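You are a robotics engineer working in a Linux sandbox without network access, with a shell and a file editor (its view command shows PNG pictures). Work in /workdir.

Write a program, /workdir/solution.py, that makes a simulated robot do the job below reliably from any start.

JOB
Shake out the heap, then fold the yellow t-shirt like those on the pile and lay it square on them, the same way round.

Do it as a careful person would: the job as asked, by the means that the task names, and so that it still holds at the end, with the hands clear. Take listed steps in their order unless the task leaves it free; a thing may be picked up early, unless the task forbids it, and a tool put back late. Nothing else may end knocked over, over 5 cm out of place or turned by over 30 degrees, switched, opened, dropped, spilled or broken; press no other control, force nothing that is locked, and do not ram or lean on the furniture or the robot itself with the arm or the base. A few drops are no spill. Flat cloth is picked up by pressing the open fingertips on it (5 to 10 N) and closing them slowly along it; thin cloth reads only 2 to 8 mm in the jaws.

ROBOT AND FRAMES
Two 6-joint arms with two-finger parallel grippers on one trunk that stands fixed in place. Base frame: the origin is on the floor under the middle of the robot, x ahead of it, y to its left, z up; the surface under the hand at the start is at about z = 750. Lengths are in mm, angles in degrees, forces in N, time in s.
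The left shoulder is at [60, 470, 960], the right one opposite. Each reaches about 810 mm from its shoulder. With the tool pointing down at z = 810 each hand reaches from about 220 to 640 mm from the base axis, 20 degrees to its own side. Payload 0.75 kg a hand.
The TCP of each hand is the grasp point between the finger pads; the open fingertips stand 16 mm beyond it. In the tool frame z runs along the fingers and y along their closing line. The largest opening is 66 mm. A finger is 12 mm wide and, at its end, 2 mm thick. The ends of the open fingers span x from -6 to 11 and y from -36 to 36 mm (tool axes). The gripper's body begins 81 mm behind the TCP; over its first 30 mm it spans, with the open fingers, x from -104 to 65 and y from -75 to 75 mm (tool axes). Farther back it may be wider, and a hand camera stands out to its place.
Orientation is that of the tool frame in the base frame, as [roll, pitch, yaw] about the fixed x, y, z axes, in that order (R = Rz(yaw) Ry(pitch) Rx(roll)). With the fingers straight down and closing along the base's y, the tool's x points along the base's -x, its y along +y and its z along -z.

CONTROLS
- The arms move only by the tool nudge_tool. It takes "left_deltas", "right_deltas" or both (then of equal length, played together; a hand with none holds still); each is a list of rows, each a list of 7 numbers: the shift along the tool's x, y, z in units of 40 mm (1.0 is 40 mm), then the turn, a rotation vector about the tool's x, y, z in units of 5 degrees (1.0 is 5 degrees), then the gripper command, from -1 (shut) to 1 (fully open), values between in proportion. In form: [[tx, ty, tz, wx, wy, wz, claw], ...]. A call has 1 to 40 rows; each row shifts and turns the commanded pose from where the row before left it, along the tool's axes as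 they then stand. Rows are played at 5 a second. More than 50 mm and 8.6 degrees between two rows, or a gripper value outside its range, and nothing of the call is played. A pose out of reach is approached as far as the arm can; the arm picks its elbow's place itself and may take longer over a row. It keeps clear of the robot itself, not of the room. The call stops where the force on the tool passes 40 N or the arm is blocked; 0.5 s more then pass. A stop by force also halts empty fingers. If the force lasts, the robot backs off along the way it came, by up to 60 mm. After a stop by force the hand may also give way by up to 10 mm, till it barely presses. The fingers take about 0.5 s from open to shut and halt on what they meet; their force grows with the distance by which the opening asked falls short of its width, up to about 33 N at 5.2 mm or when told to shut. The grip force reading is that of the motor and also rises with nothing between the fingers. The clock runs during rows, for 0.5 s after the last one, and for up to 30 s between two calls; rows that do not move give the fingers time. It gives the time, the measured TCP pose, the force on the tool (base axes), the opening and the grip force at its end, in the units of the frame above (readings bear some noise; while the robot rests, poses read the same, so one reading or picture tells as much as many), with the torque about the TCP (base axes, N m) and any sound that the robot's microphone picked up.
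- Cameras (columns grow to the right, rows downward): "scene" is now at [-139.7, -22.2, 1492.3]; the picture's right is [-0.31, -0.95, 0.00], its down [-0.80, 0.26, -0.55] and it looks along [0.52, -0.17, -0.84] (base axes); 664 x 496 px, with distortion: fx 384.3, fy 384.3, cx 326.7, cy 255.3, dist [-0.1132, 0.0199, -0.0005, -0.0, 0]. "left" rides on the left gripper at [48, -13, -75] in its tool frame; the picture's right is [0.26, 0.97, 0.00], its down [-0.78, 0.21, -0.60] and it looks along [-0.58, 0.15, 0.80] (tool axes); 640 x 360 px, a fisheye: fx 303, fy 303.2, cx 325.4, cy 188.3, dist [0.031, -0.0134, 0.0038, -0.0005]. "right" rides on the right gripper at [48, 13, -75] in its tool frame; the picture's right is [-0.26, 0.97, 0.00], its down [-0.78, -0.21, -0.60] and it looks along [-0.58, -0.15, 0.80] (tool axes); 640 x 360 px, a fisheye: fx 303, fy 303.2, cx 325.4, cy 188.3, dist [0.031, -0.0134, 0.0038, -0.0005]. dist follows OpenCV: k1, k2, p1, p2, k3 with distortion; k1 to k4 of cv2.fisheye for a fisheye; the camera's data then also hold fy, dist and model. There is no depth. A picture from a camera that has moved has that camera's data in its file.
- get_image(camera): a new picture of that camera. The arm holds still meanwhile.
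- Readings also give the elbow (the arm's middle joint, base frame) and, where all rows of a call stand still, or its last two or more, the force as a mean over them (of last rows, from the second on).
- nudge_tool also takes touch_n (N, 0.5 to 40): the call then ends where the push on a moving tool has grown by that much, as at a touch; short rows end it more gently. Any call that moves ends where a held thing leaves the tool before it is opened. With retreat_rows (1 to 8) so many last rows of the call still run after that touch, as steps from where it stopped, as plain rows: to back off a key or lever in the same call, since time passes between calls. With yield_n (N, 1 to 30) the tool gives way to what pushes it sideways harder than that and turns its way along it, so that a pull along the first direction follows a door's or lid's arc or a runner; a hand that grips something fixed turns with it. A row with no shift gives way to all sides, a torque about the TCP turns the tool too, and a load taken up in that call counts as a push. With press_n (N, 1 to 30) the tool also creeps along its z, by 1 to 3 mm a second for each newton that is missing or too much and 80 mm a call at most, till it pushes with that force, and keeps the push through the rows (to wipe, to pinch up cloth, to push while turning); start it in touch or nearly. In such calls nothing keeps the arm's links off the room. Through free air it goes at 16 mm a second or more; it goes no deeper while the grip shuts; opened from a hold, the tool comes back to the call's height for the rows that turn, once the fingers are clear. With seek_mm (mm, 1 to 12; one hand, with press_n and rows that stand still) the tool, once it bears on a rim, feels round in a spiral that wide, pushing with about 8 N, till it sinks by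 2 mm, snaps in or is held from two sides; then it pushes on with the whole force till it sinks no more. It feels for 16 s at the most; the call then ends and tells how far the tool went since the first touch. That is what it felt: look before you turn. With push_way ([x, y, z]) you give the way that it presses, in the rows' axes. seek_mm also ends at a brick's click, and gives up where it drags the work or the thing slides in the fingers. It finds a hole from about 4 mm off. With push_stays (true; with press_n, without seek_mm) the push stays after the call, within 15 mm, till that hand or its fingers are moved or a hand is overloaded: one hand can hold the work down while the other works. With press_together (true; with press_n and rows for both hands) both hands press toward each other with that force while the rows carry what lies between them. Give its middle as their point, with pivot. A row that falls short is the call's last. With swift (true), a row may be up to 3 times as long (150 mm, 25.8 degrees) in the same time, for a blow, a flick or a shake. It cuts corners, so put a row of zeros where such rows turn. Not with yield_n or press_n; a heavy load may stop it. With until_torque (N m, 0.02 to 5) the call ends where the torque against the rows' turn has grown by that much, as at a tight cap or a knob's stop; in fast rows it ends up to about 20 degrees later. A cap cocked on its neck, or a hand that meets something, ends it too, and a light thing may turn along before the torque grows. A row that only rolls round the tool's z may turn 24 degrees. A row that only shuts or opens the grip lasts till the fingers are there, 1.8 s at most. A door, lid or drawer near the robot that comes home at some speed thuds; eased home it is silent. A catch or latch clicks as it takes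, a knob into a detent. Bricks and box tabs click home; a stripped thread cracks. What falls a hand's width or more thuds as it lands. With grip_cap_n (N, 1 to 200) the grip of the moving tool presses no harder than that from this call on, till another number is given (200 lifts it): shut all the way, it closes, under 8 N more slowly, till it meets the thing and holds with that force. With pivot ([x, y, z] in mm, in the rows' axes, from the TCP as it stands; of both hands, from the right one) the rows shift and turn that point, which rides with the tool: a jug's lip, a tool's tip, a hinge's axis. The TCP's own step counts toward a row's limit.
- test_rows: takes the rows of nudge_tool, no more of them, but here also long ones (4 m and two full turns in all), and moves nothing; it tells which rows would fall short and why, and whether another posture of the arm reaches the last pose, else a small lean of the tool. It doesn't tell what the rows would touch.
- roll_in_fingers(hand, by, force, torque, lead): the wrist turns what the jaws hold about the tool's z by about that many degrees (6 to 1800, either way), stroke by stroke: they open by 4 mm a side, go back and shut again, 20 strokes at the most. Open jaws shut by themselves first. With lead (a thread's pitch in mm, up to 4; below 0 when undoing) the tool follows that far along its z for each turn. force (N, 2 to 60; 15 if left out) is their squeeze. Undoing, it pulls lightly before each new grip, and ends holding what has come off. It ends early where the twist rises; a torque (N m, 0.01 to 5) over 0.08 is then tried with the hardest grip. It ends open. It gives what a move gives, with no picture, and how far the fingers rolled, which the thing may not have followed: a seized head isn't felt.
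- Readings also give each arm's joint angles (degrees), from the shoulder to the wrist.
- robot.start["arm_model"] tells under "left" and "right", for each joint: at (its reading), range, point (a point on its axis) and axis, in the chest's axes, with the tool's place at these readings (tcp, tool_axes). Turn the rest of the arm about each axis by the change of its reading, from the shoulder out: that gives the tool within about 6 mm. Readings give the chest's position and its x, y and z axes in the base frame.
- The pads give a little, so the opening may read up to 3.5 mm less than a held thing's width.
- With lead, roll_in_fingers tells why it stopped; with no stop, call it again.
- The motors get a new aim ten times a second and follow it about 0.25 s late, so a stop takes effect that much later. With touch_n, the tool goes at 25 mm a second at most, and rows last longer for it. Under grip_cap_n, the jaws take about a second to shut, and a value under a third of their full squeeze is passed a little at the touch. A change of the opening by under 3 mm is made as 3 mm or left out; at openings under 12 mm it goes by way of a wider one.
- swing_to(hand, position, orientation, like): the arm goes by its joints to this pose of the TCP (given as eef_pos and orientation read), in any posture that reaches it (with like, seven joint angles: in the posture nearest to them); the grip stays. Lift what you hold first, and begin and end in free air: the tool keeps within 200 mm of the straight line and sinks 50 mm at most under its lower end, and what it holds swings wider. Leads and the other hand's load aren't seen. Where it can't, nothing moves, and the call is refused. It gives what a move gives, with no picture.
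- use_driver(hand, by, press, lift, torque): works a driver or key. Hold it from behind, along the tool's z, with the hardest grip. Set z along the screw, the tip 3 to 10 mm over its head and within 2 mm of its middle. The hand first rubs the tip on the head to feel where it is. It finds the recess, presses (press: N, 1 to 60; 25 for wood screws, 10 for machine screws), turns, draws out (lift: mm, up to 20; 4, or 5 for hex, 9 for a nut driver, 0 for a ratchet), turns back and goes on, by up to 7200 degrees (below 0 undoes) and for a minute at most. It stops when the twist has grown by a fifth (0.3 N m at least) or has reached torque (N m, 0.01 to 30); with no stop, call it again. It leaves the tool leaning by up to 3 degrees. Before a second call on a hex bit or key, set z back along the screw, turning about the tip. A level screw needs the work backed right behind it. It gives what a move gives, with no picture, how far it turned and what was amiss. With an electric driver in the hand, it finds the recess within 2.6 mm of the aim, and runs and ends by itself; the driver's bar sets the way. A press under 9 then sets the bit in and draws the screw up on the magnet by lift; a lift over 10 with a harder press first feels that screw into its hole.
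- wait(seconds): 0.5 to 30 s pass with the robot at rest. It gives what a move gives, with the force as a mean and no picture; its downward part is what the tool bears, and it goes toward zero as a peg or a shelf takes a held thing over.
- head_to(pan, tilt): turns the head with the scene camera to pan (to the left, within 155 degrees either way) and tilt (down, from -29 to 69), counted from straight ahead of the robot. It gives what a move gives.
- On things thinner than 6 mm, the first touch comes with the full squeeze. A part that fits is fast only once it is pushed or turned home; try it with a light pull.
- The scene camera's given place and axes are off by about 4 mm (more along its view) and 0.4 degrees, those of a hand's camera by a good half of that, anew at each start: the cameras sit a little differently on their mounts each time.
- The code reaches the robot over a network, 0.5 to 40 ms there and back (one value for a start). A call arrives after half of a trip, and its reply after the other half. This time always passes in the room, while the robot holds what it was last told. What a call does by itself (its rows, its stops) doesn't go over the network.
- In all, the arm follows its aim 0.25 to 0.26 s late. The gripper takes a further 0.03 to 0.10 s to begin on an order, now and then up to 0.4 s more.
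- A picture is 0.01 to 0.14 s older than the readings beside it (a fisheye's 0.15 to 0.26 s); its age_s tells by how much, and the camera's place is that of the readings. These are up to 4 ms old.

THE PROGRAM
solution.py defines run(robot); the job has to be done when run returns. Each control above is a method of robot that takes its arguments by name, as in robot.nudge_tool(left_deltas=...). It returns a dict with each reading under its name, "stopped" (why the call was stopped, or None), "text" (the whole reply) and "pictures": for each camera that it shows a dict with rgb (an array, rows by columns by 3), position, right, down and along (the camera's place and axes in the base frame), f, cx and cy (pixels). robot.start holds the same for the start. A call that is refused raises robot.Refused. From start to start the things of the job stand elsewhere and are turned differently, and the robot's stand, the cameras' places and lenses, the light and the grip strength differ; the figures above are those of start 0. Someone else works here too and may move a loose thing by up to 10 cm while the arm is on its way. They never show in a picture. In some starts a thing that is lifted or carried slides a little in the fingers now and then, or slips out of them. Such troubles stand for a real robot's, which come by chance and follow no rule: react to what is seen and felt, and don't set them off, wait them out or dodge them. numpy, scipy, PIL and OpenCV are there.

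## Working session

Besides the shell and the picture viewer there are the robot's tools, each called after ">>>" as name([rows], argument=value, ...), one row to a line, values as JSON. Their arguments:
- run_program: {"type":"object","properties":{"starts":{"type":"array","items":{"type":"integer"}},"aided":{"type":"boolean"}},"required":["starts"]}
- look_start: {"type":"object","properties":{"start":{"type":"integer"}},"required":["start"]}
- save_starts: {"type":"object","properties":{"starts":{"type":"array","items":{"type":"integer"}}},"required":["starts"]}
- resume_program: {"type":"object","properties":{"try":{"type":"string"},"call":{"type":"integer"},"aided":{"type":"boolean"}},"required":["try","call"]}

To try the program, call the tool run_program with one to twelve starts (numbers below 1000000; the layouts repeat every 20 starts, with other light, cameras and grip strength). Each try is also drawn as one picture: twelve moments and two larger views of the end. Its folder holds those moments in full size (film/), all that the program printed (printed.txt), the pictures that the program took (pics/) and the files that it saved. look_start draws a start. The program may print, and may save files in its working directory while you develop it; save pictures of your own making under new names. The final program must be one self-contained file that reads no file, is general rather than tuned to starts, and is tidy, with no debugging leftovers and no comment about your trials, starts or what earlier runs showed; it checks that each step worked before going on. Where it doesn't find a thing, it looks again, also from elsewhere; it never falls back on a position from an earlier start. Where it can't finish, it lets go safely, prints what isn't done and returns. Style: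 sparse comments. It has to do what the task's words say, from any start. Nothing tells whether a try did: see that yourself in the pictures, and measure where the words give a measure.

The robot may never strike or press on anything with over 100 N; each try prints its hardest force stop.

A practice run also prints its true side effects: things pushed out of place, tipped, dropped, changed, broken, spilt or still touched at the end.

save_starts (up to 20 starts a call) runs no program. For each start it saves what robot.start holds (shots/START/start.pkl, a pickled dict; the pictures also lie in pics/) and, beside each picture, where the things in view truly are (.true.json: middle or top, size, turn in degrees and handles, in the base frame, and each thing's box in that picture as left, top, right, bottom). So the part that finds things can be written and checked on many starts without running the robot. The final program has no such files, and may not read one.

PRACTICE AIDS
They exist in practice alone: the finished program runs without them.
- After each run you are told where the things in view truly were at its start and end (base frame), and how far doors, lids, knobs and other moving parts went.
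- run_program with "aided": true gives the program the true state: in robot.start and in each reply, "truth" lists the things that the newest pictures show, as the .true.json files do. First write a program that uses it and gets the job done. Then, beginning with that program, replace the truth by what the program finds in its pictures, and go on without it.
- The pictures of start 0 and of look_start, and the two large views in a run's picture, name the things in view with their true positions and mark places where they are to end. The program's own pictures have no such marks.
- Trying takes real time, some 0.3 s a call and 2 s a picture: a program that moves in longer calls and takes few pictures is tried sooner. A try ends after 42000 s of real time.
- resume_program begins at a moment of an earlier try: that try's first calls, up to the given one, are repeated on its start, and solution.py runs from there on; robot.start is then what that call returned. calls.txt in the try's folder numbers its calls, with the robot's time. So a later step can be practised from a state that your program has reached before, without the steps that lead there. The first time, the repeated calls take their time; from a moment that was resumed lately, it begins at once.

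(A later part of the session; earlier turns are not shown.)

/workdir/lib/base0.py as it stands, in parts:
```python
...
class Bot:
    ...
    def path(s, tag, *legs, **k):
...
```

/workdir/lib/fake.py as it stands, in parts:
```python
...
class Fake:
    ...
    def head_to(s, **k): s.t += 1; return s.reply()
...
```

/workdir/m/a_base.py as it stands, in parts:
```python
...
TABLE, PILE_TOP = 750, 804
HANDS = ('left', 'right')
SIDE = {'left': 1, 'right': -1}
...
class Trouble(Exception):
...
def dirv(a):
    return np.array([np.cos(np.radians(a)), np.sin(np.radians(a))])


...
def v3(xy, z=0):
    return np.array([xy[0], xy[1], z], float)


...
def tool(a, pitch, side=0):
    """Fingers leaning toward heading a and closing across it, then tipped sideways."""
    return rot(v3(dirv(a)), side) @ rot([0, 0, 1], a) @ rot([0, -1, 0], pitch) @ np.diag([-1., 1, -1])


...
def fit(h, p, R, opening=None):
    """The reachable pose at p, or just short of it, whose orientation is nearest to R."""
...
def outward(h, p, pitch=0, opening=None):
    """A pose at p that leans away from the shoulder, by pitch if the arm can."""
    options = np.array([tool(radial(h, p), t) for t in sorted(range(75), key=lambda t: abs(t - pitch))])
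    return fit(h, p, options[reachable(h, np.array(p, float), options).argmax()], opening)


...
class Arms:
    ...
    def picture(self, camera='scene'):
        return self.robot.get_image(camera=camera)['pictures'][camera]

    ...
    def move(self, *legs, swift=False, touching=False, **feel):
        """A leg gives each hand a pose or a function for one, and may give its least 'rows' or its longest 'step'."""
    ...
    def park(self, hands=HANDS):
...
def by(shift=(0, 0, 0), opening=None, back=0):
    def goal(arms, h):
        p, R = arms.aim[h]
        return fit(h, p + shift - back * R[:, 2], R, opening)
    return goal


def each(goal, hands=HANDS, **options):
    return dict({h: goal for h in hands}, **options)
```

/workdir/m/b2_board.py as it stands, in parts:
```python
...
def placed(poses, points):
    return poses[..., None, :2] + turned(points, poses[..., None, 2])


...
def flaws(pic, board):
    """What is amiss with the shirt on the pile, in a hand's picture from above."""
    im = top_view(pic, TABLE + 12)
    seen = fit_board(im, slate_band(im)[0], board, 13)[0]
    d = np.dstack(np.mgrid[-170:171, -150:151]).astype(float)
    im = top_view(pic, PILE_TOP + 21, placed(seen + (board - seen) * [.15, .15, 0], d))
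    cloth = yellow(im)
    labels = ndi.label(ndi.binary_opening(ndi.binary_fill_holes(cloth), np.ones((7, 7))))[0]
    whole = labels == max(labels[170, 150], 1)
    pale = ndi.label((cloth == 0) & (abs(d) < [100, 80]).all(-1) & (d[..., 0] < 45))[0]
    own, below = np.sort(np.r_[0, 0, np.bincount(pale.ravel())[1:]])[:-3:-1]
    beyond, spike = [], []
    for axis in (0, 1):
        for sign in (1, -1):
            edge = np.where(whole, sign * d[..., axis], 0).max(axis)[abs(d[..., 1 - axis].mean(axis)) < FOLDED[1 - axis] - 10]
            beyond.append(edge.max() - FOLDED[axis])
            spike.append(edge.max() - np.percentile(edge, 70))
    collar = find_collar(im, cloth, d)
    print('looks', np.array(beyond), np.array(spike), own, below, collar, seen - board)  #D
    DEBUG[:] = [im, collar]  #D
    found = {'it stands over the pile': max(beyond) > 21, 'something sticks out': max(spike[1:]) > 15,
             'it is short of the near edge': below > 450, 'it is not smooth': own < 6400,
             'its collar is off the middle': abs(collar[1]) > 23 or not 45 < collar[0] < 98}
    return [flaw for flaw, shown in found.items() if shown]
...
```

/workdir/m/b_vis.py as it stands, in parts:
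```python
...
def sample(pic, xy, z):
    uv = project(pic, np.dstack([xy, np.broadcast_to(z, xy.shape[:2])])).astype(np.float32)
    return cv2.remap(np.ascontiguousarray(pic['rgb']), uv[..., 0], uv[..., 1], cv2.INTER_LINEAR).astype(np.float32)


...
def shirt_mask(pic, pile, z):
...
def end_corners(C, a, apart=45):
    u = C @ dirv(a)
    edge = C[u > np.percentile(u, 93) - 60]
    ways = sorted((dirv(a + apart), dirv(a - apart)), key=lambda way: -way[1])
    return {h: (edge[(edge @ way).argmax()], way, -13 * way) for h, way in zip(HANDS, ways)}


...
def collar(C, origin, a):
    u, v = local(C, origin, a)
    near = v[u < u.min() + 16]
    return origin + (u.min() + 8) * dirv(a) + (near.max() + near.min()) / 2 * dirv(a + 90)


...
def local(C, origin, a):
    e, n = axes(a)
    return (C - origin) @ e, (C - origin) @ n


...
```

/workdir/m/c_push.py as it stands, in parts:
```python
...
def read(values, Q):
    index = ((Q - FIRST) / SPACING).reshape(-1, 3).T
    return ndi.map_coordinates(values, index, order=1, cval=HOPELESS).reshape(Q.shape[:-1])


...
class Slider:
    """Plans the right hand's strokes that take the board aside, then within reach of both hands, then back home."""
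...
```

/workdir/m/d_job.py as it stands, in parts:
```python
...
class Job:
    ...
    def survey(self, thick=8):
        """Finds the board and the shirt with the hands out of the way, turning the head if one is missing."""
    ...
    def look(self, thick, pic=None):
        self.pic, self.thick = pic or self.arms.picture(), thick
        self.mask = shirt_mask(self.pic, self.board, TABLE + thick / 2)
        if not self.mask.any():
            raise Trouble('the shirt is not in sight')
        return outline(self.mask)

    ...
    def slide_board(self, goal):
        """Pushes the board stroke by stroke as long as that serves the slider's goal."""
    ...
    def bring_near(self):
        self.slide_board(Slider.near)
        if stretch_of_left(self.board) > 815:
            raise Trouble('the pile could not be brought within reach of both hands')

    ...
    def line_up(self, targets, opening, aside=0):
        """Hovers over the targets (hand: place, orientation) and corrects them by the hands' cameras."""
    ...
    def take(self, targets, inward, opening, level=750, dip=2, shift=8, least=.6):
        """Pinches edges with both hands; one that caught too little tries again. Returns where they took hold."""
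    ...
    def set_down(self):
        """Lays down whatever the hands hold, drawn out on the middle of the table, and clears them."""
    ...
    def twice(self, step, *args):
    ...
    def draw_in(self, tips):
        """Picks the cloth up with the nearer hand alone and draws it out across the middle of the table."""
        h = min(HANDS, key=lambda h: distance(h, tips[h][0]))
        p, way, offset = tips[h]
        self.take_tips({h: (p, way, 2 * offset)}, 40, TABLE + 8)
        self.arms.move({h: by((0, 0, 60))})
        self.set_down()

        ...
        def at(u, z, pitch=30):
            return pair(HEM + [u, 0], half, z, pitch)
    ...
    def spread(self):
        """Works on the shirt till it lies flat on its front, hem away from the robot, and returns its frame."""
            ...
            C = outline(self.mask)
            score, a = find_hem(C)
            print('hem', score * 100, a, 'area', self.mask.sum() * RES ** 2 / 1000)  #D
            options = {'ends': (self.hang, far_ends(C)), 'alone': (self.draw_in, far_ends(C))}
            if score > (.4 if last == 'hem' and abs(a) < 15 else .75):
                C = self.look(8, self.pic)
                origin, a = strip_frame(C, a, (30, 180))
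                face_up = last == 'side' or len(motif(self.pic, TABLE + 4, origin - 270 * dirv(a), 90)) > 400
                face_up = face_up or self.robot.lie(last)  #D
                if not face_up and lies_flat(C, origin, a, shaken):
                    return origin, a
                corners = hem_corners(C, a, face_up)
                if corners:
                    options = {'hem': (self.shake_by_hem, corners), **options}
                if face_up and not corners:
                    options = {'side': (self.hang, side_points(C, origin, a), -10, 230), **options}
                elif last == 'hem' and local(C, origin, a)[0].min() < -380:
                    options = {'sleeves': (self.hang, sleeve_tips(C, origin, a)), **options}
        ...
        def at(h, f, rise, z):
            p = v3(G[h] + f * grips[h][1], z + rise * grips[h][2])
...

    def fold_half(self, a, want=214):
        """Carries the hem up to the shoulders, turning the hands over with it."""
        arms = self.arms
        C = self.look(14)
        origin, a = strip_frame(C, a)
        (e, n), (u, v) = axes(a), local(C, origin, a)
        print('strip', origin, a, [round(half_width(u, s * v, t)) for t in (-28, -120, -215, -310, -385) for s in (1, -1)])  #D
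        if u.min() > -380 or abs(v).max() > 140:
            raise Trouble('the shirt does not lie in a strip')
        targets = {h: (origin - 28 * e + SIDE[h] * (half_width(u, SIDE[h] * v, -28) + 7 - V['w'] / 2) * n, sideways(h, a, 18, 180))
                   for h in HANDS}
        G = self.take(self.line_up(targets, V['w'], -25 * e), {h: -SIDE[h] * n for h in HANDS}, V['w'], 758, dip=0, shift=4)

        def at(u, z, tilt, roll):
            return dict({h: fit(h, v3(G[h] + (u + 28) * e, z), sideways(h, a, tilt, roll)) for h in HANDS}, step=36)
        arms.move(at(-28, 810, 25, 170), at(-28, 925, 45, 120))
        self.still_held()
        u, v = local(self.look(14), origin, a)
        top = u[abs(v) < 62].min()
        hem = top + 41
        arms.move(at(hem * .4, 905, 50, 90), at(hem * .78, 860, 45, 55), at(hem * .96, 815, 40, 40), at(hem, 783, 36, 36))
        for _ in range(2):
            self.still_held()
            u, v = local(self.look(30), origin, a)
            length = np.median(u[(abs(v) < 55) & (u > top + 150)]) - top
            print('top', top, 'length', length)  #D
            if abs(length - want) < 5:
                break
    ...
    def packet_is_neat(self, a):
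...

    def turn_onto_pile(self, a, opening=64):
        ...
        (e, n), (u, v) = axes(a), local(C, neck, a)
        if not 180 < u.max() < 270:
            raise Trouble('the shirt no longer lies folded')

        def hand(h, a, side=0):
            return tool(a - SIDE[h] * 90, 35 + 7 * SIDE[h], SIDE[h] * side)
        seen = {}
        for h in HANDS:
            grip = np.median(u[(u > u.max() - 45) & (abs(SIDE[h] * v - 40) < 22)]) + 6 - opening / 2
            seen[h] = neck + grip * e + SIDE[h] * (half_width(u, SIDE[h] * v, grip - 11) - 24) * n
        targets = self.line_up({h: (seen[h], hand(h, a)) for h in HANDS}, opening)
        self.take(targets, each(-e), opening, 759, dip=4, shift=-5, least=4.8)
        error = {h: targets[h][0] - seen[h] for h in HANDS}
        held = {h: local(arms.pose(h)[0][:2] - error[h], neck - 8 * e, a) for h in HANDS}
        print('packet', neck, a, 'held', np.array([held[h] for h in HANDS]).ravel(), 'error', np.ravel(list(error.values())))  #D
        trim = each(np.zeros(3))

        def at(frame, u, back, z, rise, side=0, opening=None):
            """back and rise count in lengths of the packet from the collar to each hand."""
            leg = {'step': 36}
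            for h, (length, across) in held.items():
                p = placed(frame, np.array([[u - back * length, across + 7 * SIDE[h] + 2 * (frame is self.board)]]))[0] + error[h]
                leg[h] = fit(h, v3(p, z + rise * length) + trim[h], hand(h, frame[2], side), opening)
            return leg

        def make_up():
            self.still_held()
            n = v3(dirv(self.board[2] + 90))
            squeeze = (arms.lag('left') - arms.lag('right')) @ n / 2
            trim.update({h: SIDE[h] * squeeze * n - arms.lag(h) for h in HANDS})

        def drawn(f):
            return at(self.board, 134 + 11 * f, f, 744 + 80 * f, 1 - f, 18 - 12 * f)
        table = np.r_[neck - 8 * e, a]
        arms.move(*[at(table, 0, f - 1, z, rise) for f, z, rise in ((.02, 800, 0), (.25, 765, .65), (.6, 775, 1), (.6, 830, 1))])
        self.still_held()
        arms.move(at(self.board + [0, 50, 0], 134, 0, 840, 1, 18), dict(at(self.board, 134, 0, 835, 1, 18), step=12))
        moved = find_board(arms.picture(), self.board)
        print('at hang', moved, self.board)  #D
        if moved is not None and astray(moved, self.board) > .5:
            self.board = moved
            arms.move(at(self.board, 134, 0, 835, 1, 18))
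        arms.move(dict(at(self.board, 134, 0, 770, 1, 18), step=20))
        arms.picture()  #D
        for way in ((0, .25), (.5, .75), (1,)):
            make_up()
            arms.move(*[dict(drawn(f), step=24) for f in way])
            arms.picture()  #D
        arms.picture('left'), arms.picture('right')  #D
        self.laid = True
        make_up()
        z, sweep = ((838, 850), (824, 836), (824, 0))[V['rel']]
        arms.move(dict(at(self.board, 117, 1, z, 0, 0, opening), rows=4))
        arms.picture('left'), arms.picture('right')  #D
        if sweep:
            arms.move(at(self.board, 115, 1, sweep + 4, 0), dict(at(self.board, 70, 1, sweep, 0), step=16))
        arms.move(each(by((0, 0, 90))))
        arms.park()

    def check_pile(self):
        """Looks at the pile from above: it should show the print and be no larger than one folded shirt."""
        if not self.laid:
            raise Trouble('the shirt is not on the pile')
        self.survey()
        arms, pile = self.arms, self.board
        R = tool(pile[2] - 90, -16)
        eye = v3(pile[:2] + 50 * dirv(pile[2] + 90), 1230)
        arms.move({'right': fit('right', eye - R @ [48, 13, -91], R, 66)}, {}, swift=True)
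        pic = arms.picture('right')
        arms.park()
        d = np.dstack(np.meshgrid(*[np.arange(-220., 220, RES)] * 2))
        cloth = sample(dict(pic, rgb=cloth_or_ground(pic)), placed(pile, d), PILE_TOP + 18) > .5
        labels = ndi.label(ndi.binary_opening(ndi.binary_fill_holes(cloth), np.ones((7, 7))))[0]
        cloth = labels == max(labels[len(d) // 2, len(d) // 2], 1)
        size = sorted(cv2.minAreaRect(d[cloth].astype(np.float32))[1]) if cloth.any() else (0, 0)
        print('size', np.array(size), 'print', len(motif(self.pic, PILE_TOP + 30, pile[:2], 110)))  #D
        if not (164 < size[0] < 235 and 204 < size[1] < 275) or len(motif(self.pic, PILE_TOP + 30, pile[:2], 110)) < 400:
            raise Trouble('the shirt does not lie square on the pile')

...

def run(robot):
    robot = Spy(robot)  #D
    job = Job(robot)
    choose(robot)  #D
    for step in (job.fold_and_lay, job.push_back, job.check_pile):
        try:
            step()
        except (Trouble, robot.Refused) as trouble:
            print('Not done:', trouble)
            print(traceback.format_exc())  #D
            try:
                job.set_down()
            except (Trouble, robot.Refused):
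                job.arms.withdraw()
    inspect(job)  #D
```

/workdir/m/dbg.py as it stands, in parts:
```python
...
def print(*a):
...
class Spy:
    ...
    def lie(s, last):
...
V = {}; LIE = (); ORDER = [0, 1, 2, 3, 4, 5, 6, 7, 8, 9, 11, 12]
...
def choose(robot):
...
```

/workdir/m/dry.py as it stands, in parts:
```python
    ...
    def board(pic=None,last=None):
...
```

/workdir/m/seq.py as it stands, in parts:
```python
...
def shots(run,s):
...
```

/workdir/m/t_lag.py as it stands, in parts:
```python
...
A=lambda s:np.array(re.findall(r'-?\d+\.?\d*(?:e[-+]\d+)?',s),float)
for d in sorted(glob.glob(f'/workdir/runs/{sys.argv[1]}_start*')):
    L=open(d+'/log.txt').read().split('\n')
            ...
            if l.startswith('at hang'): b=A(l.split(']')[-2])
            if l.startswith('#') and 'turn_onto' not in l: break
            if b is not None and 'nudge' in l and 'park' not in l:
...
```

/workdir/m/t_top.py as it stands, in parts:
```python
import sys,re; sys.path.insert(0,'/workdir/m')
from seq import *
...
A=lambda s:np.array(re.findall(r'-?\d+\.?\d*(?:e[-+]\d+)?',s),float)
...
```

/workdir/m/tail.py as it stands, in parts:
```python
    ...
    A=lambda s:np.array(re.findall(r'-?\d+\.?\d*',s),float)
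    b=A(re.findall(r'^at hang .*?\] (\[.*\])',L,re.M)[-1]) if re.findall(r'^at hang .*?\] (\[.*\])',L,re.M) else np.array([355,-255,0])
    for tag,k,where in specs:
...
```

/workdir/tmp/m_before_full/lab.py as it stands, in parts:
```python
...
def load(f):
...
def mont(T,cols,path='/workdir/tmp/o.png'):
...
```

```bash
cd /workdir && for d in runs/042_start* runs/039_start20* runs/039_start211; do echo "$(basename $d): $(grep -E '^(choice|Trying|tuck|   RETRY)' $d/log.txt | awk '{printf "%s ", ($1=="choice")?$2:$1}')"; done; grep -A14 "pinch" runs/042_start200/log.txt | grep -E "^#|^    [lr] " | sed -n 1,24p | cut -c1-130
```

```text
042_start200: ends hem 
042_start201: ends hem 
042_start202: ends hem 
042_start203: ends hem 
042_start204: ends hem 
042_start205: ends hem 
042_start206: ends hem 
042_start207: ends hem RETRY 
042_start208: ends hem Trying Trying ends third ends third hem sleeves RETRY hem 
042_start209: ends hem 
042_start211: ends hem 
042_start212: ends hem 
039_start200: ends hem 
039_start201: ends hem 
039_start202: ends hem 
039_start203: ends hem 
039_start204: ends hem 
039_start205: ends hem 
039_start206: ends hem 
039_start207: ends hem 
039_start208: ends hem tuck tuck tuck 
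039_start209: ends hem 
039_start211: ends hem 
#7 nudge_tool pinch<take<take_tips dt 11 05:18 clock 8.6 stop None
    l [330, 65, 758] lag [0, -3, 6] F [-1, 1, 2] w 36.4 q [6, 30, -6]
    r [390, -132, 757] lag [2, 5, 5] F [1, 2, 3] w 36.0 q [7, 28, -7]
#8 nudge_tool press<pinch<take dt 18 05:18 clock 9.3 stop None
    l [330, 65, 754] lag [1, -4, 7] F [0, 1, 2] w 36.4 q [6, 29, -6]
    r [390, -131, 755] lag [2, 6, 6] F [1, 1, 5] w 36.0 q [7, 28, -8]
#9 nudge_tool press<pinch<take dt 16 05:19 clock 10.0 stop None
    l [330, 65, 752] lag [2, -5, 8] F [0, -2, 4] w 36.4 q [6, 29, -6]
    r [391, -131, 754] lag [3, 6, 8] F [0, 1, 7] w 36.0 q [7, 27, -8]
#10 nudge_tool press<pinch<take dt 19 05:19 clock 10.7 stop None
    l [331, 64, 751] lag [2, -6, 10] F [-2, 1, 10] w 36.2 q [6, 28, -6]
    r [391, -131, 754] lag [3, 7, 9] F [-1, 0, 7] w 36.0 q [7, 27, -8]
#11 nudge_tool press<pinch<take dt 20 05:19 clock 11.4 stop None
    r [392, -131, 754] lag [5, 8, 11] F [-1, 0, 10] w 36.0 q [8, 27, -8]
#12 nudge_tool pinch<take<take_tips dt 36 05:20 clock 12.9 stop None
    l [333, 63, 752] lag [5, -8, 13] F [-3, 2, 10] w 17.0 q [6, 28, -6]
    r [391, -128, 754] lag [4, 10, 14] F [-2, 0, 13] w 16.4 q [8, 26, -8]
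#13 nudge_tool pinch<take<take_tips dt 32 05:21 clock 13.8 stop None
    l [332, 61, 752] lag [4, -9, 17] F [-4, 4, 15] w 2.2 q [7, 28, -6]
    r [393, -127, 754] lag [6, 11, 16] F [-3, 0, 17] w 8.4 q [8, 26, -8]
#14 nudge_tool pinch<take<take_tips dt 24 05:21 clock 14.5 stop None
    l [332, 61, 752] lag [4, -9, 14] F [-3, 3, 13] w 2.2 q [7, 28, -6]
    r [393, -127, 754] lag [6, 11, 14] F [-2, 0, 14] w 8.4 q [8, 26, -8]
#15 nudge_tool take_tips<hang<spread dt 48 05:22 clock 15.9 stop None
```

```bash
cd /workdir && cat > m/t_f1.py <<'E'
import sys; sys.path.insert(0,'/workdir/m')
from t_top import *
T=[]
for d in sorted(glob.glob(f'/workdir/runs/{sys.argv[1]}_start*')):
    run,s=d.split('/')[-1].split('_start'); S=shots(run,s); L=open(d+'/log.txt').read()
    b=A(re.findall(r'^at hang .*?\] (\[.*\])',L,re.M)[-1])
    f,tag,t=[q for q in S if q[1].startswith('turn_onto') and q[1].endswith('.s')][-1]
    D=np.dstack(np.meshgrid(np.arange(200,-60,-.7),np.arange(150,-150,-.7),indexing='ij'))
    pic=load(f); im=np.ascontiguousarray(sample(pic,placed(b,D),820)[...,::-1].astype(np.uint8))
    px=lambda u,v:(int((150-v)/.7),int((200-u)/.7))
    cv2.rectangle(im,px(114.5,94.5),px(-114.5,-94.5),(255,0,0),1); cv2.circle(im,px(*local(t[1][:2],b[:2],b[2])),3,(0,0,255),-1); cv2.putText(im,s,(4,14),0,.5,(255,0,0),2)
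    T.append(im)
mont(T,4)
E
python3 m/t_f1.py 042; cp tmp/o.png tmp/o1.png; cat > tmp/x.py <<'E'
import sys; sys.path.insert(0,'/workdir/m')
from t_top import *
T=[]
for s in ('200','203','206'):
    S=[q for q in shots('042',s) if q[1].startswith('turn_onto') and not q[1].endswith('.s')]
    T+=[cv2.imread(q[0]) for q in S[-4:-2]]
mont(T,2)
E
python3 tmp/x.py
```

```text
(no output)
```

View /workdir/tmp/o1.png

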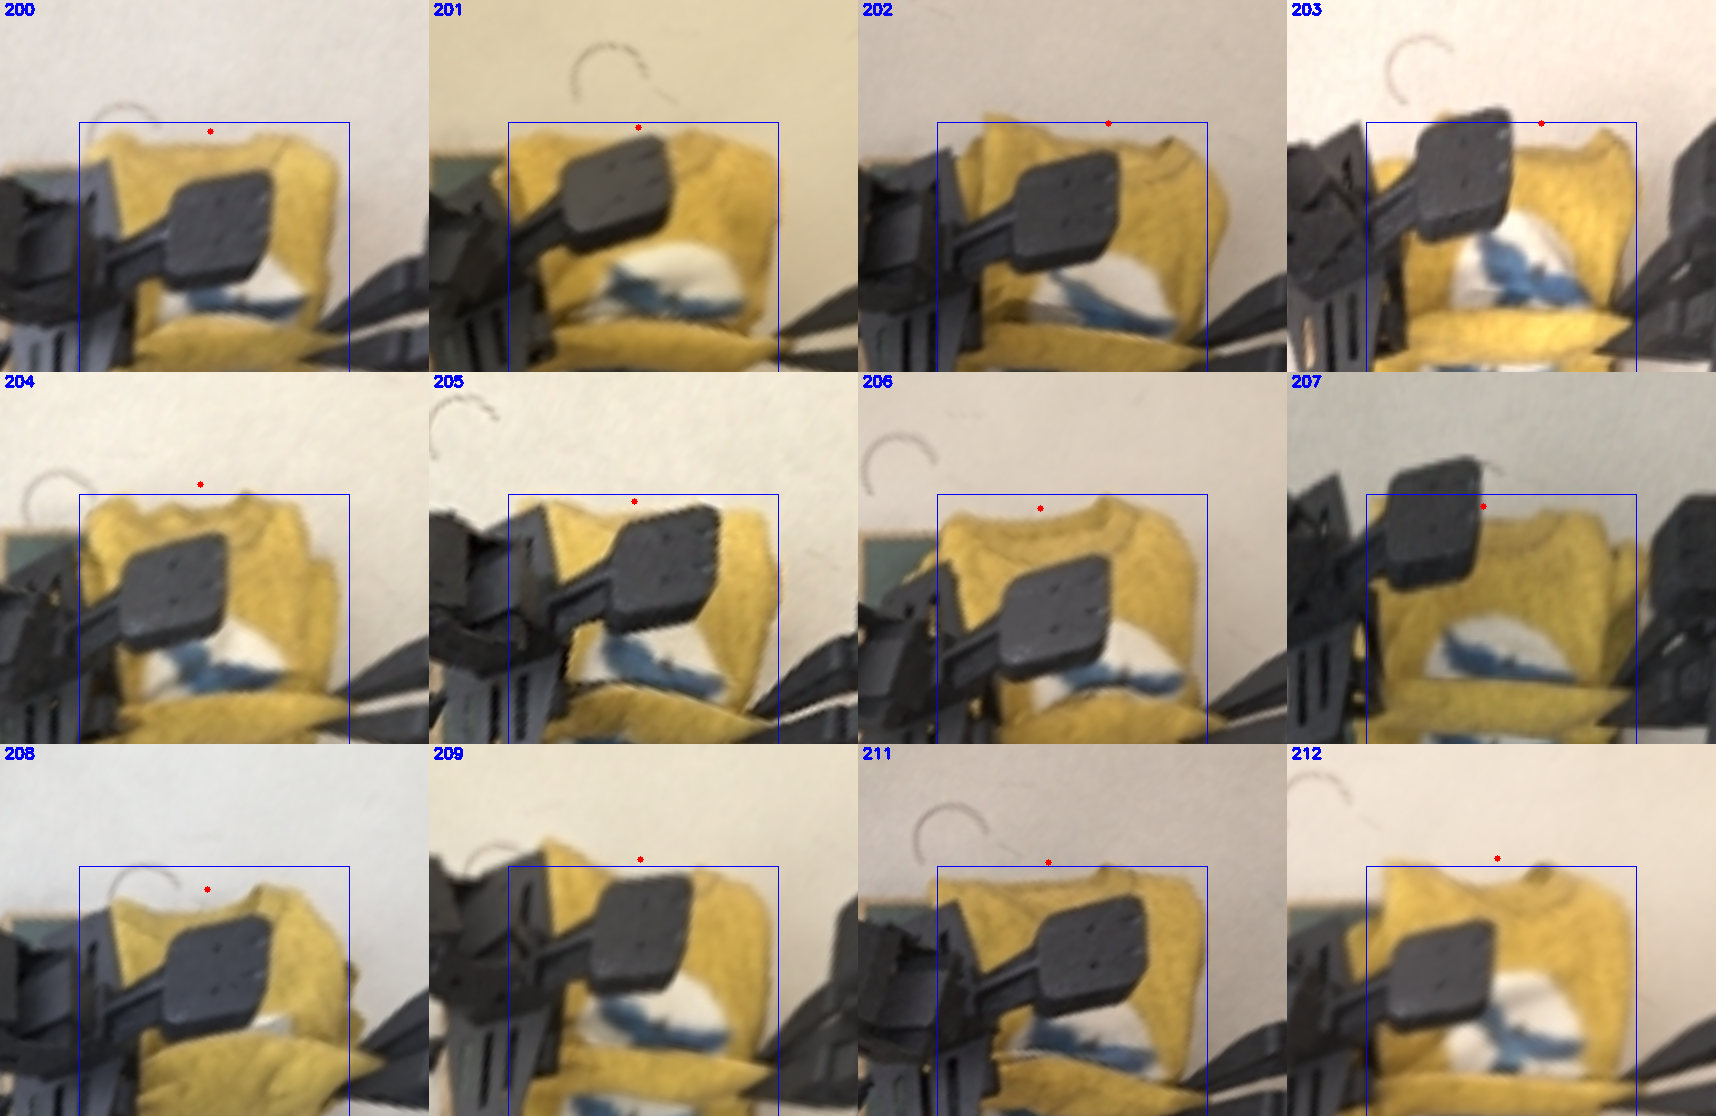

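View /workdir/tmp/o.png

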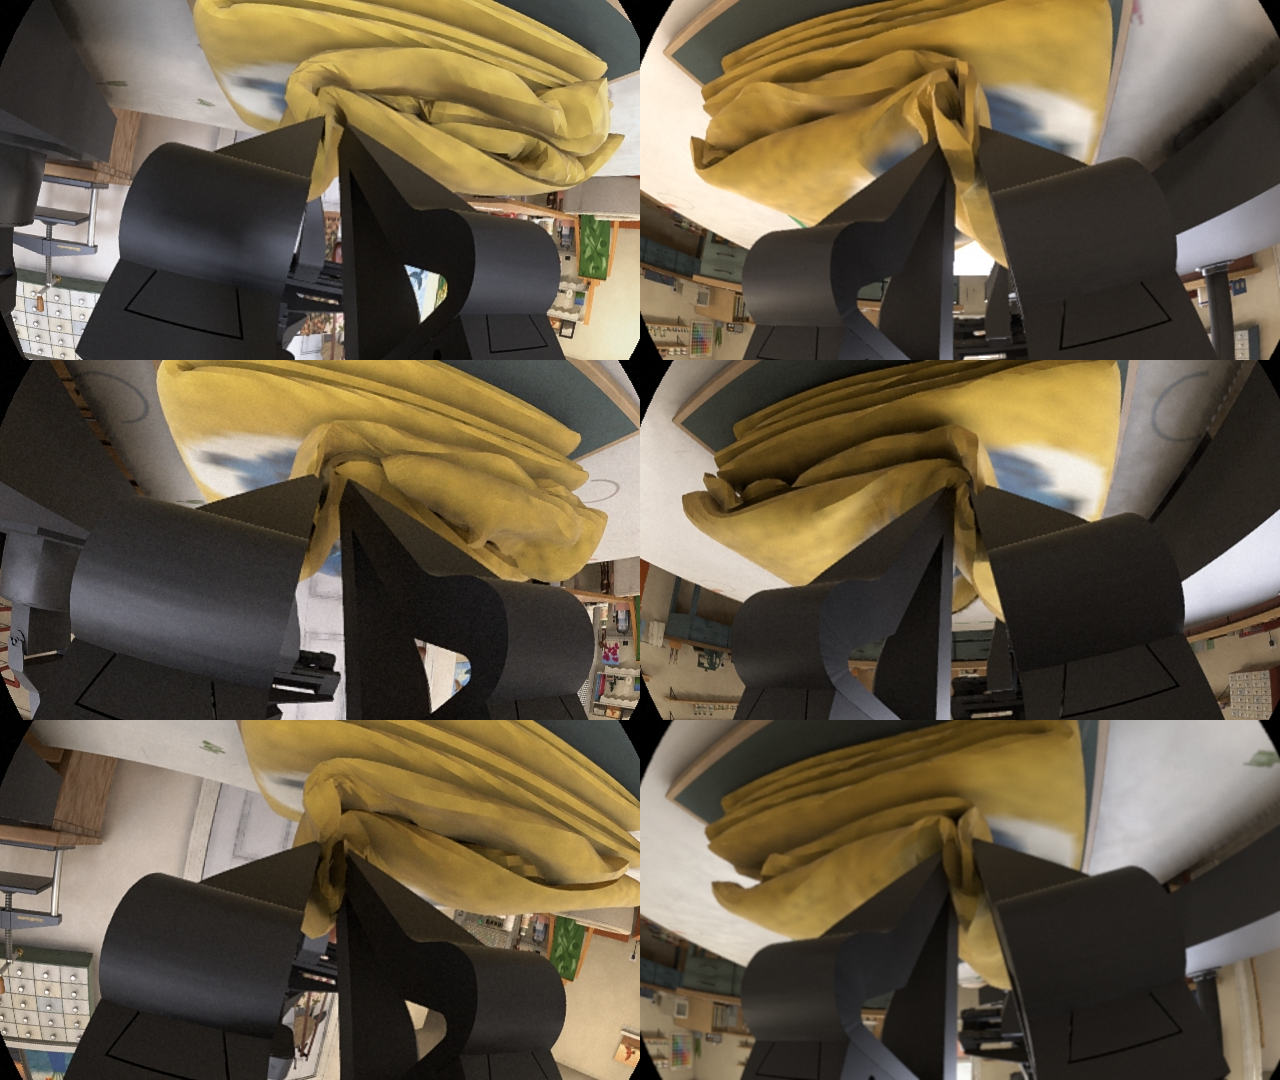

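```bash
cd /workdir && for s in 200 207; do grep -A1 -E "get_image (look<edge|look<fold_half)" runs/042_start$s/log.txt | grep "^    T" | cut -c1-110; grep -E "^(measure|strip|fold|neat|top)" runs/042_start$s/log.txt; done; python3 m/tail.py 042 200,203,207,211 fold_half:0:t fold_half:1:t fold_half:2:t packet_is:0:t; python3 - <<'E'
import sys; sys.path.insert(0,'/workdir/m')
E
```

```text
    T [[645, 166, 758], [640, -133, 759], [301, -222, 757], [332, 178, 751]] [225.0, 18.0, 752.0] 0.9 778.0 | 
    T [[651, 169, 754], [647, 15, 772], [303, -44, 770], [336, 176, 751]] [234.0, 10.0, 752.0] 0.7 778.0 | c [
    T [[630, 47, 773], [641, 27, 763], [301, -40, 768], [328, 65, 759]] [231.0, 14.0, 752.0] 0.4 786.0 | c [42
    T [[630, 47, 773], [641, 27, 763], [301, -40, 768], [328, 65, 759]] [231.0, 14.0, 752.0] 0.4 786.0 | c [42
    T [[630, 47, 773], [641, 27, 763], [301, -40, 768], [328, 65, 759]] [231.0, 14.0, 752.0] 0.4 786.0 | c [42
    T [[633, 42, 911], [616, 11, 921], [377, -44, 769], [404, 66, 760]] [307.0, 12.0, 752.0] 0.4 937.0 | c [48
    T [[342, 46, 771], [367, -61, 762], [376, -43, 760], [402, 66, 758]] [307.0, 11.0, 752.0] 0.2 813.0 | c [4
    T [[327, 43, 766], [354, -64, 760], [364, -44, 758], [387, 66, 758]] [295.0, 7.0, 752.0] 0.2 800.0 | c [40
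measure -0.5 [154, 156, 153, 161, 154, 164, 184, 222, 191, 241, 139, 148]
fold right 152.3 218 310.1 121
measure 0.4 [155, 64, 153, 73, 154, 78, 186, 80, 192, 82, 118, 81]
fold left 150.7 180.5 219.1 112.0
measure 0.2 [89, 58, 86, 68, 81, 71, 73, 75, 79, 79, 74, 80]
measure -0.2 [90, 58, 86, 68, 79, 73, 71, 77, 77, 81, 72, 81]
strip [653.7  35.5] 3.6 [73, 73, 77, 76, 76, 75, 76, 76, 80, 74]
top -354.5 length 227.4
top -354.5 length 210.2
neat 225.4 [[85, 88, 89, 88, 88, 87, 87, 86, 85, 84], [84, 85, 86, 85, 84, 84, 84, 85, 85, 85]]
    T [[647, 159, 753], [637, -148, 760], [294, -216, 755], [304, 199, 760]] [231.0, 23.0, 752.0] 0.9 802.0 | 
    T [[653, 155, 753], [647, -13, 774], [295, -38, 767], [308, 200, 760]] [232.0, 19.0, 752.0] 0.7 790.0 | c 
    T [[658, 25, 767], [644, -11, 771], [292, -26, 767], [306, 84, 770]] [231.0, 32.0, 752.0] 0.5 791.0 | c [4
    T [[658, 25, 767], [644, -11, 771], [292, -26, 767], [306, 84, 770]] [231.0, 32.0, 752.0] 0.5 791.0 | c [4
    T [[658, 25, 767], [644, -11, 771], [292, -26, 767], [306, 84, 770]] [231.0, 32.0, 752.0] 0.5 791.0 | c [4
    T [[652, 39, 945], [623, -27, 918], [382, -22, 767], [391, 90, 770]] [318.0, 34.0, 752.0] 0.4 957.0 | c [4
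    T [[337, 65, 780], [357, -48, 766], [380, -22, 767], [388, 88, 766]] [318.0, 35.0, 752.0] 0.3 811.0 | c [4
    T [[317, 65, 765], [339, -44, 762], [365, -21, 766], [381, 85, 759]] [311.0, 40.0, 752.0] 0.3 808.0 | c [4
measure -2.7 [158, 158, 154, 158, 154, 161, 179, 223, 196, 240, 127, 132]
fold right 154.5 218 316.6 121
measure -1.6 [152, 82, 151, 84, 152, 85, 188, 81, 208, 84, 126, 81]
fold left 148.5 192.0 234.1 116.1
measure -3.4 [81, 83, 85, 85, 85, 84, 83, 79, 84, 80, 83, 81]
measure -3.8 [80, 83, 84, 86, 84, 86, 81, 82, 81, 83, 80, 83]
strip [6.643e+02 3.000e-01] -3.9 [82, 81, 84, 85, 85, 85, 81, 80, 82, 83]
top -353.0 length 229.0
top -353.0 length 213.7
neat 228.4 [[88, 88, 87, 88, 90, 91, 91, 92, 93, 92], [101, 102, 101, 100, 99, 99, 97, 96, 94, 93]]
```

View /workdir/tmp/o.png

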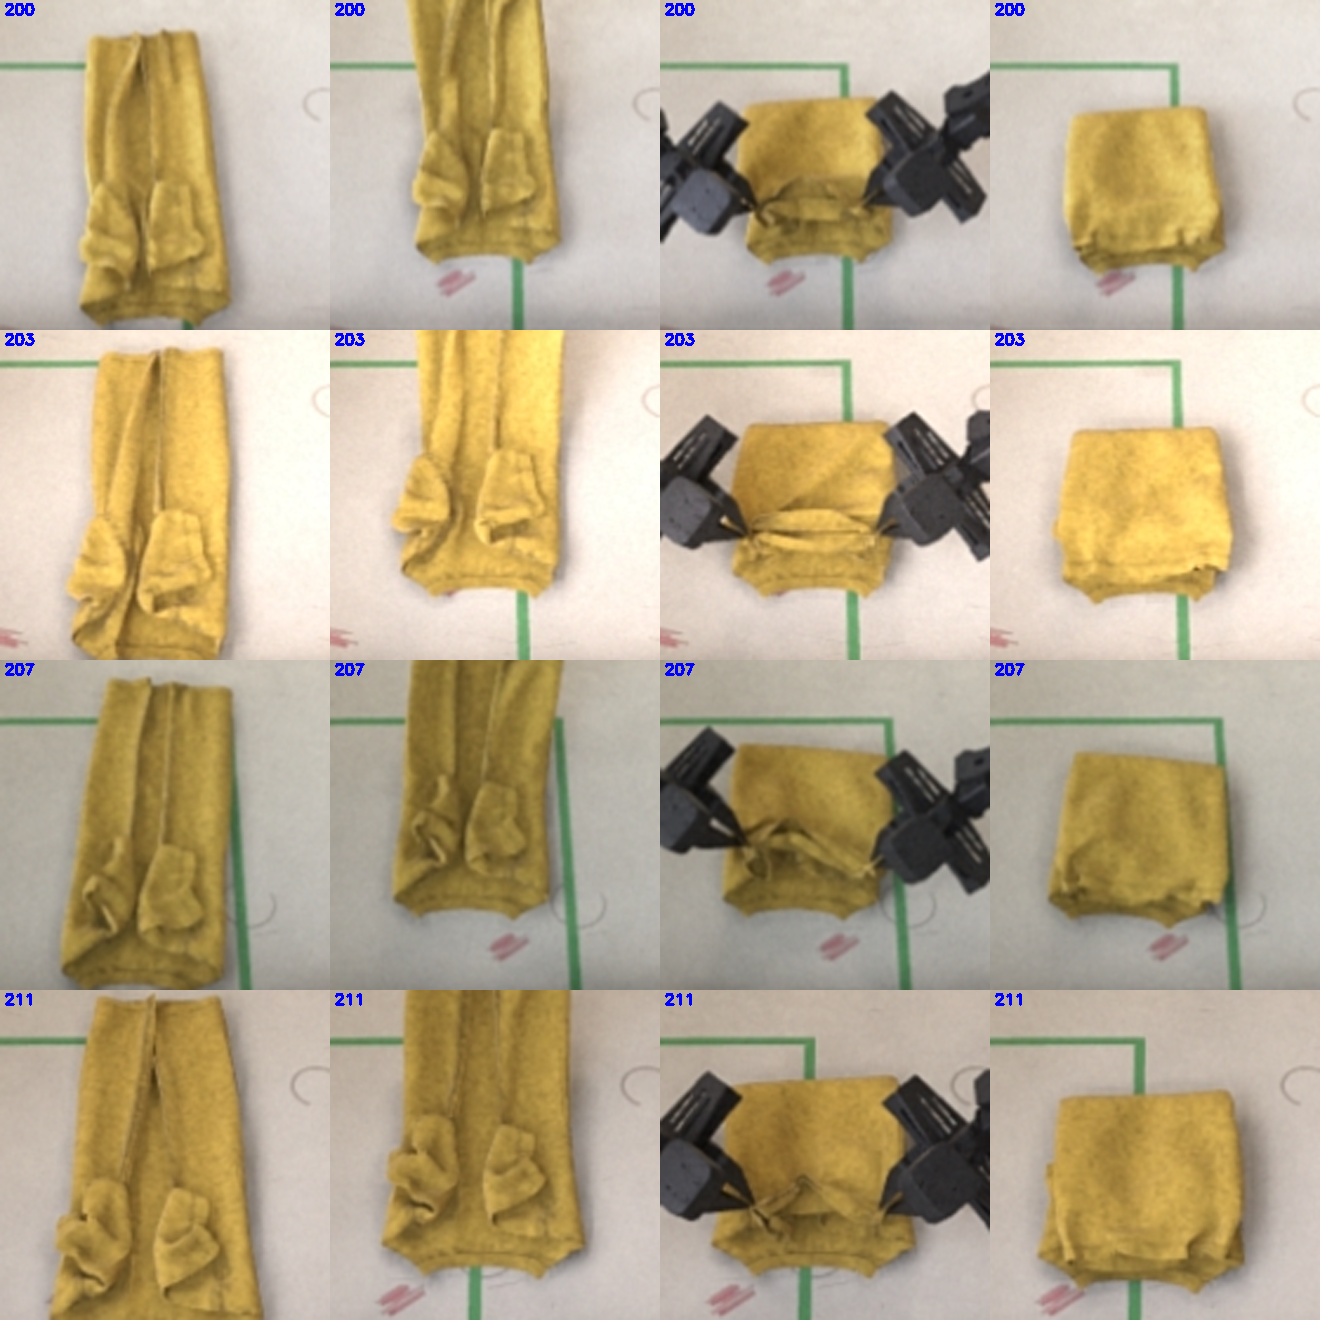

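```bash
cd /workdir && grep -h "^neat" runs/042_start*/log.txt runs/039_start*/log.txt; python3 - <<'E'
p='/workdir/m/d_job.py'; s=open(p).read()
def rep(a,b,c=1):
    global s
    assert s.count(a)>=1,a
    s=s.replace(a,b)
rep("def fold_half(self, a, want=214):","def fold_half(self, a, want=225, opening=44):")
rep("V['w'] / 2","opening / 2")
rep("self.line_up(targets, V['w'], -25 * e), {h: -SIDE[h] * n for h in HANDS}, V['w'], 758","self.line_up(targets, opening, -25 * e), {h: -SIDE[h] * n for h in HANDS}, opening, 758")
rep("hem = top + 41","hem = top + 54")
rep("""        def at(frame, u, back, z, rise, side=0, opening=None):
""","""        def at(frame, u, back, z, rise, side=0, opening=0):
""")
rep("""                p = placed(frame, np.array([[u - back * length, across + 7 * SIDE[h] + 2 * (frame is self.board)]]))[0] + error[h]
                leg[h] = fit(h, v3(p, z + rise * length) + trim[h], hand(h, frame[2], side), opening)
""","""                p = placed(frame, np.array([[u - back * length, across + 7 * SIDE[h] - 2]]))[0] + error[h]
                p, R, _ = fit(h, v3(p, z + rise * length) + trim[h], hand(h, frame[2], side))
                leg[h] = p + [0, 0, abs(R[2, 1]) * opening / 2], R, opening
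""")
rep("744 + 80 * f","740 + 84 * f")
rep("arms.move(at(self.board + [0, 50, 0], 134, 0, 840, 1, 18), dict(at(self.board, 134, 0, 835, 1, 18), step=12))","arms.move(at(self.board + [0, 50, 0], 126, 0, 838, 1, 18), dict(at(self.board, 126, 0, 825, 1, 18), step=12))")
rep("arms.move(at(self.board, 134, 0, 835, 1, 18))","arms.move(at(self.board, 126, 0, 825, 1, 18))")
rep("""        arms.picture('left'), arms.picture('right')  #D
        self.laid = True
        make_up()
        z, sweep = ((838, 850), (824, 836), (824, 0))[V['rel']]
        arms.move(dict(at(self.board, 117, 1, z, 0, 0, opening), rows=4))
        arms.picture('left'), arms.picture('right')  #D
        if sweep:
            arms.move(at(self.board, 115, 1, sweep + 4, 0), dict(at(self.board, 70, 1, sweep, 0), step=16))
        arms.move(each(by((0, 0, 90))))
        arms.park()
""","""        make_up()
        self.laid = True
        arms.move(dict(at(self.board, 117, 1, 824, 0, 0, opening), rows=4))
        arms.picture()  #D
        arms.move(at(self.board, 115, 1, 840, 0, 0, opening), dict(at(self.board, 76, 1, 836, 0, 0, opening), step=16))
        arms.move(each(by((0, 0, 90))))
        arms.park()
""")
i=s.index("    def check_pile"); j=s.index("def run(robot)")
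s=s[:i]+'''    def pile_flaws(self):
        self.survey()
        R = tool(self.board[2] - 90, -16, 8)
        eye = v3(self.board[:2] + 50 * dirv(self.board[2] + 90), 1250)
        self.arms.move({'right': fit('right', eye - R @ [48, 13, -91], R, 66)}, {}, swift=True)
        pic = self.arms.picture('right')
        self.arms.park()
        return ', '.join(flaws(pic, self.board))

    def take_off_pile(self, h='right'):
        """Pinches the shirt by a shoulder and draws it out on the table again."""
        self.slide_board(Slider.aside)
        p = placed(self.board, np.array([[80., -40]]))[0]
        above = outward(h, v3(p, 900), 10, 46)
        self.arms.move({h: above})
        self.take({h: (p, above[1])}, {h: -dirv(self.board[2])}, 46, 816, dip=0, shift=30)
        self.arms.move({h: outward(h, v3(p, 1180), 45)})
        self.laid = False
        self.set_down()

    def check_pile(self):
        found = self.pile_flaws() if self.laid else 'it is not on the pile'
        if found:
            raise Trouble('the shirt does not lie as it should: ' + found)

    def fold_and_lay(self):
        self.robot.head_to(pan=0, tilt=50)
        self.arms.park()
        for last in (False, False, False, True):
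            origin, a = self.spread()
            try:
                for step in (self.fold_side, self.tuck_in):
                    for side in ('right', 'left'):
                        a = self.twice(step, side, origin, a) or a
                a = self.twice(self.fold_half, a)
                if self.packet_is_neat(a) or last:
                    self.bring_near()
                    self.twice(self.turn_onto_pile, a)
                else:
                    print('Trying again: the fold is not neat')
                    self.twice(lambda: self.draw_in(end_corners(self.look(8), a + 180, 20)))
            except Trouble as trouble:
                if last:
                    raise
                print('Trying again:', trouble)
                print(traceback.format_exc())  #D
                self.set_down()
                self.laid = self.laid or not shirt_mask(self.arms.picture(), self.board, TABLE).any()
            if self.laid:
                found = not last and self.pile_flaws()
                if not found:
                    return
                print('Trying again:', found)
                self.twice(self.take_off_pile)


'''+s[j:]
rep("                face_up = face_up or self.robot.lie(last)  #D\n","")
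rep("    choose(robot)  #D\n","")
open(p,'w').write(s)
p='/workdir/m/b2_board.py'; s=open(p).read()
i=s.index("    found = {'it stands")
s=s[:i]+'''    found = {'it stands over the pile': max(beyond) > 20,
             'something sticks out': spike[0] > 17 or max(spike[1:]) > 13,
             'it is short of the near edge': below > 700,
             'it is not smooth': own < 6700,
             'its collar is off the middle': abs(collar[1]) > 26 or not 46 < collar[0] < 96}
    return [flaw for flaw, shown in found.items() if shown]
DEBUG = []  #D
'''
open(p,'w').write(s)
E
grep -n "V\[" m/d_job.py; sed -n 1,60p m/fake.py
```

```text
neat 225.4 [[85, 88, 89, 88, 88, 87, 87, 86, 85, 84], [84, 85, 86, 85, 84, 84, 84, 85, 85, 85]]
neat 228.6 [[85, 89, 91, 93, 94, 94, 94, 94, 94, 94], [93, 93, 95, 95, 96, 98, 97, 96, 94, 94]]
neat 229.4 [[87, 87, 87, 90, 94, 93, 92, 93, 93, 93], [86, 91, 92, 92, 93, 94, 94, 93, 93, 93]]
neat 227.1 [[86, 95, 97, 94, 91, 91, 90, 88, 87, 85], [90, 91, 91, 91, 90, 89, 88, 88, 88, 86]]
neat 230.2 [[93, 94, 100, 105, 104, 95, 93, 93, 92, 90], [86, 90, 92, 91, 91, 92, 93, 93, 92, 91]]
neat 232.3 [[84, 83, 85, 88, 91, 94, 93, 91, 93, 93], [100, 99, 97, 98, 98, 98, 98, 97, 95, 91]]
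neat 230.5 [[87, 91, 93, 95, 95, 95, 94, 93, 92, 90], [91, 91, 91, 90, 89, 89, 90, 90, 91, 91]]
neat 228.4 [[88, 88, 87, 88, 90, 91, 91, 92, 93, 92], [101, 102, 101, 100, 99, 99, 97, 96, 94, 93]]
neat 228.4 [[89, 91, 91, 92, 91, 90, 91, 91, 91, 91], [90, 92, 98, 102, 102, 102, 100, 97, 93, 89]]
neat 224.6 [[93, 101, 104, 105, 102, 98, 96, 93, 92, 89], [85, 97, 110, 109, 103, 99, 97, 95, 92, 91]]
neat 226.7 [[83, 83, 83, 84, 85, 85, 86, 87, 87, 87], [89, 91, 91, 91, 91, 90, 89, 88, 87, 87]]
neat 234.0 [[94, 93, 92, 94, 97, 97, 92, 91, 91, 92], [90, 91, 93, 93, 94, 95, 93, 93, 93, 91]]
neat 232.4 [[86, 90, 97, 101, 99, 98, 100, 98, 94, 94], [97, 96, 96, 95, 95, 94, 94, 93, 94, 94]]
neat 237.9 [[73, 80, 86, 87, 87, 87, 87, 85, 84, 83], [80, 84, 87, 89, 89, 89, 89, 88, 86, 84]]
neat 232.7 [[89, 91, 94, 94, 94, 94, 94, 95, 93, 93], [83, 87, 90, 90, 90, 90, 91, 93, 93, 91]]
neat 235.0 [[91, 91, 92, 91, 91, 92, 93, 95, 96, 97], [92, 96, 99, 99, 99, 99, 99, 98, 98, 97]]
neat 229.5 [[97, 100, 101, 101, 101, 101, 99, 97, 96, 92], [83, 89, 91, 92, 94, 94, 94, 94, 94, 94]]
neat 232.8 [[94, 99, 101, 102, 101, 99, 97, 95, 92, 91], [82, 84, 84, 85, 86, 88, 89, 90, 91, 91]]
neat 239.4 [[91, 94, 96, 98, 99, 99, 99, 99, 99, 98], [86, 88, 90, 92, 93, 95, 96, 97, 98, 98]]
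neat 237.5 [[94, 96, 97, 97, 96, 96, 96, 96, 97, 97], [87, 88, 92, 93, 94, 95, 95, 97, 97, 97]]
neat 238.8 [[75, 80, 88, 89, 87, 88, 90, 90, 91, 91], [98, 105, 106, 104, 102, 101, 98, 97, 94, 92]]
neat 236.5 [[101, 100, 100, 99, 109, 110, 104, 94, 94, 92], [94, 94, 95, 96, 97, 97, 97, 97, 95, 93]]
neat 236.0 [[94, 102, 103, 102, 102, 101, 101, 102, 95, 91], [81, 82, 86, 89, 90, 91, 91, 90, 92, 91]]
neat 237.3 [[79, 85, 88, 89, 90, 90, 90, 90, 91, 91], [90, 92, 93, 94, 93, 93, 93, 93, 92, 91]]
import pickle, json, sys, numpy as np
sys.path.insert(0,'/workdir/lib')
import ik, fake as f0
from scipy.spatial.transform import Rotation as Rot
class Fake(f0.Fake):
    def swing_to(s, hand, position, orientation, like=None):
        s.p[hand]=np.array(position); s.R[hand]=Rot.from_euler('xyz',orientation,degrees=True).as_matrix()
        s.q[hand]=ik.ik(hand,np.array(like)[ik.J],s.p[hand],s.R[hand])[0]; s.t+=2
        return s.reply()
    def reply(s):
        r=f0.Fake.reply(s)
        for h in s.q: r[h+'_contact_force']=[0,0,max(0,3*(757-(s.p[h]+16*s.R[h][:,2])[2]))]
        return r
    def nudge_tool(s, **k):
        r=f0.Fake.nudge_tool(s, **k)
        for h in s.q:
            if s.q[h][4]<8 or abs(s.q[h][3])>140: s.w(h+' wrist',1,np.round(s.q[h]).tolist())
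        if s.warn:
            f=sys._getframe(1); t=[]
            while f: t.append(f'{f.f_code.co_name}:{f.f_lineno}'); f=f.f_back
            w={k:v for k,v in s.warn.items() if 'low' not in k or 'pinch' not in str(t)}; s.warn={}
            if w: print('   ',[x for x in t if not x.startswith(('move','call','nudge'))][:3],w)
        return r
```

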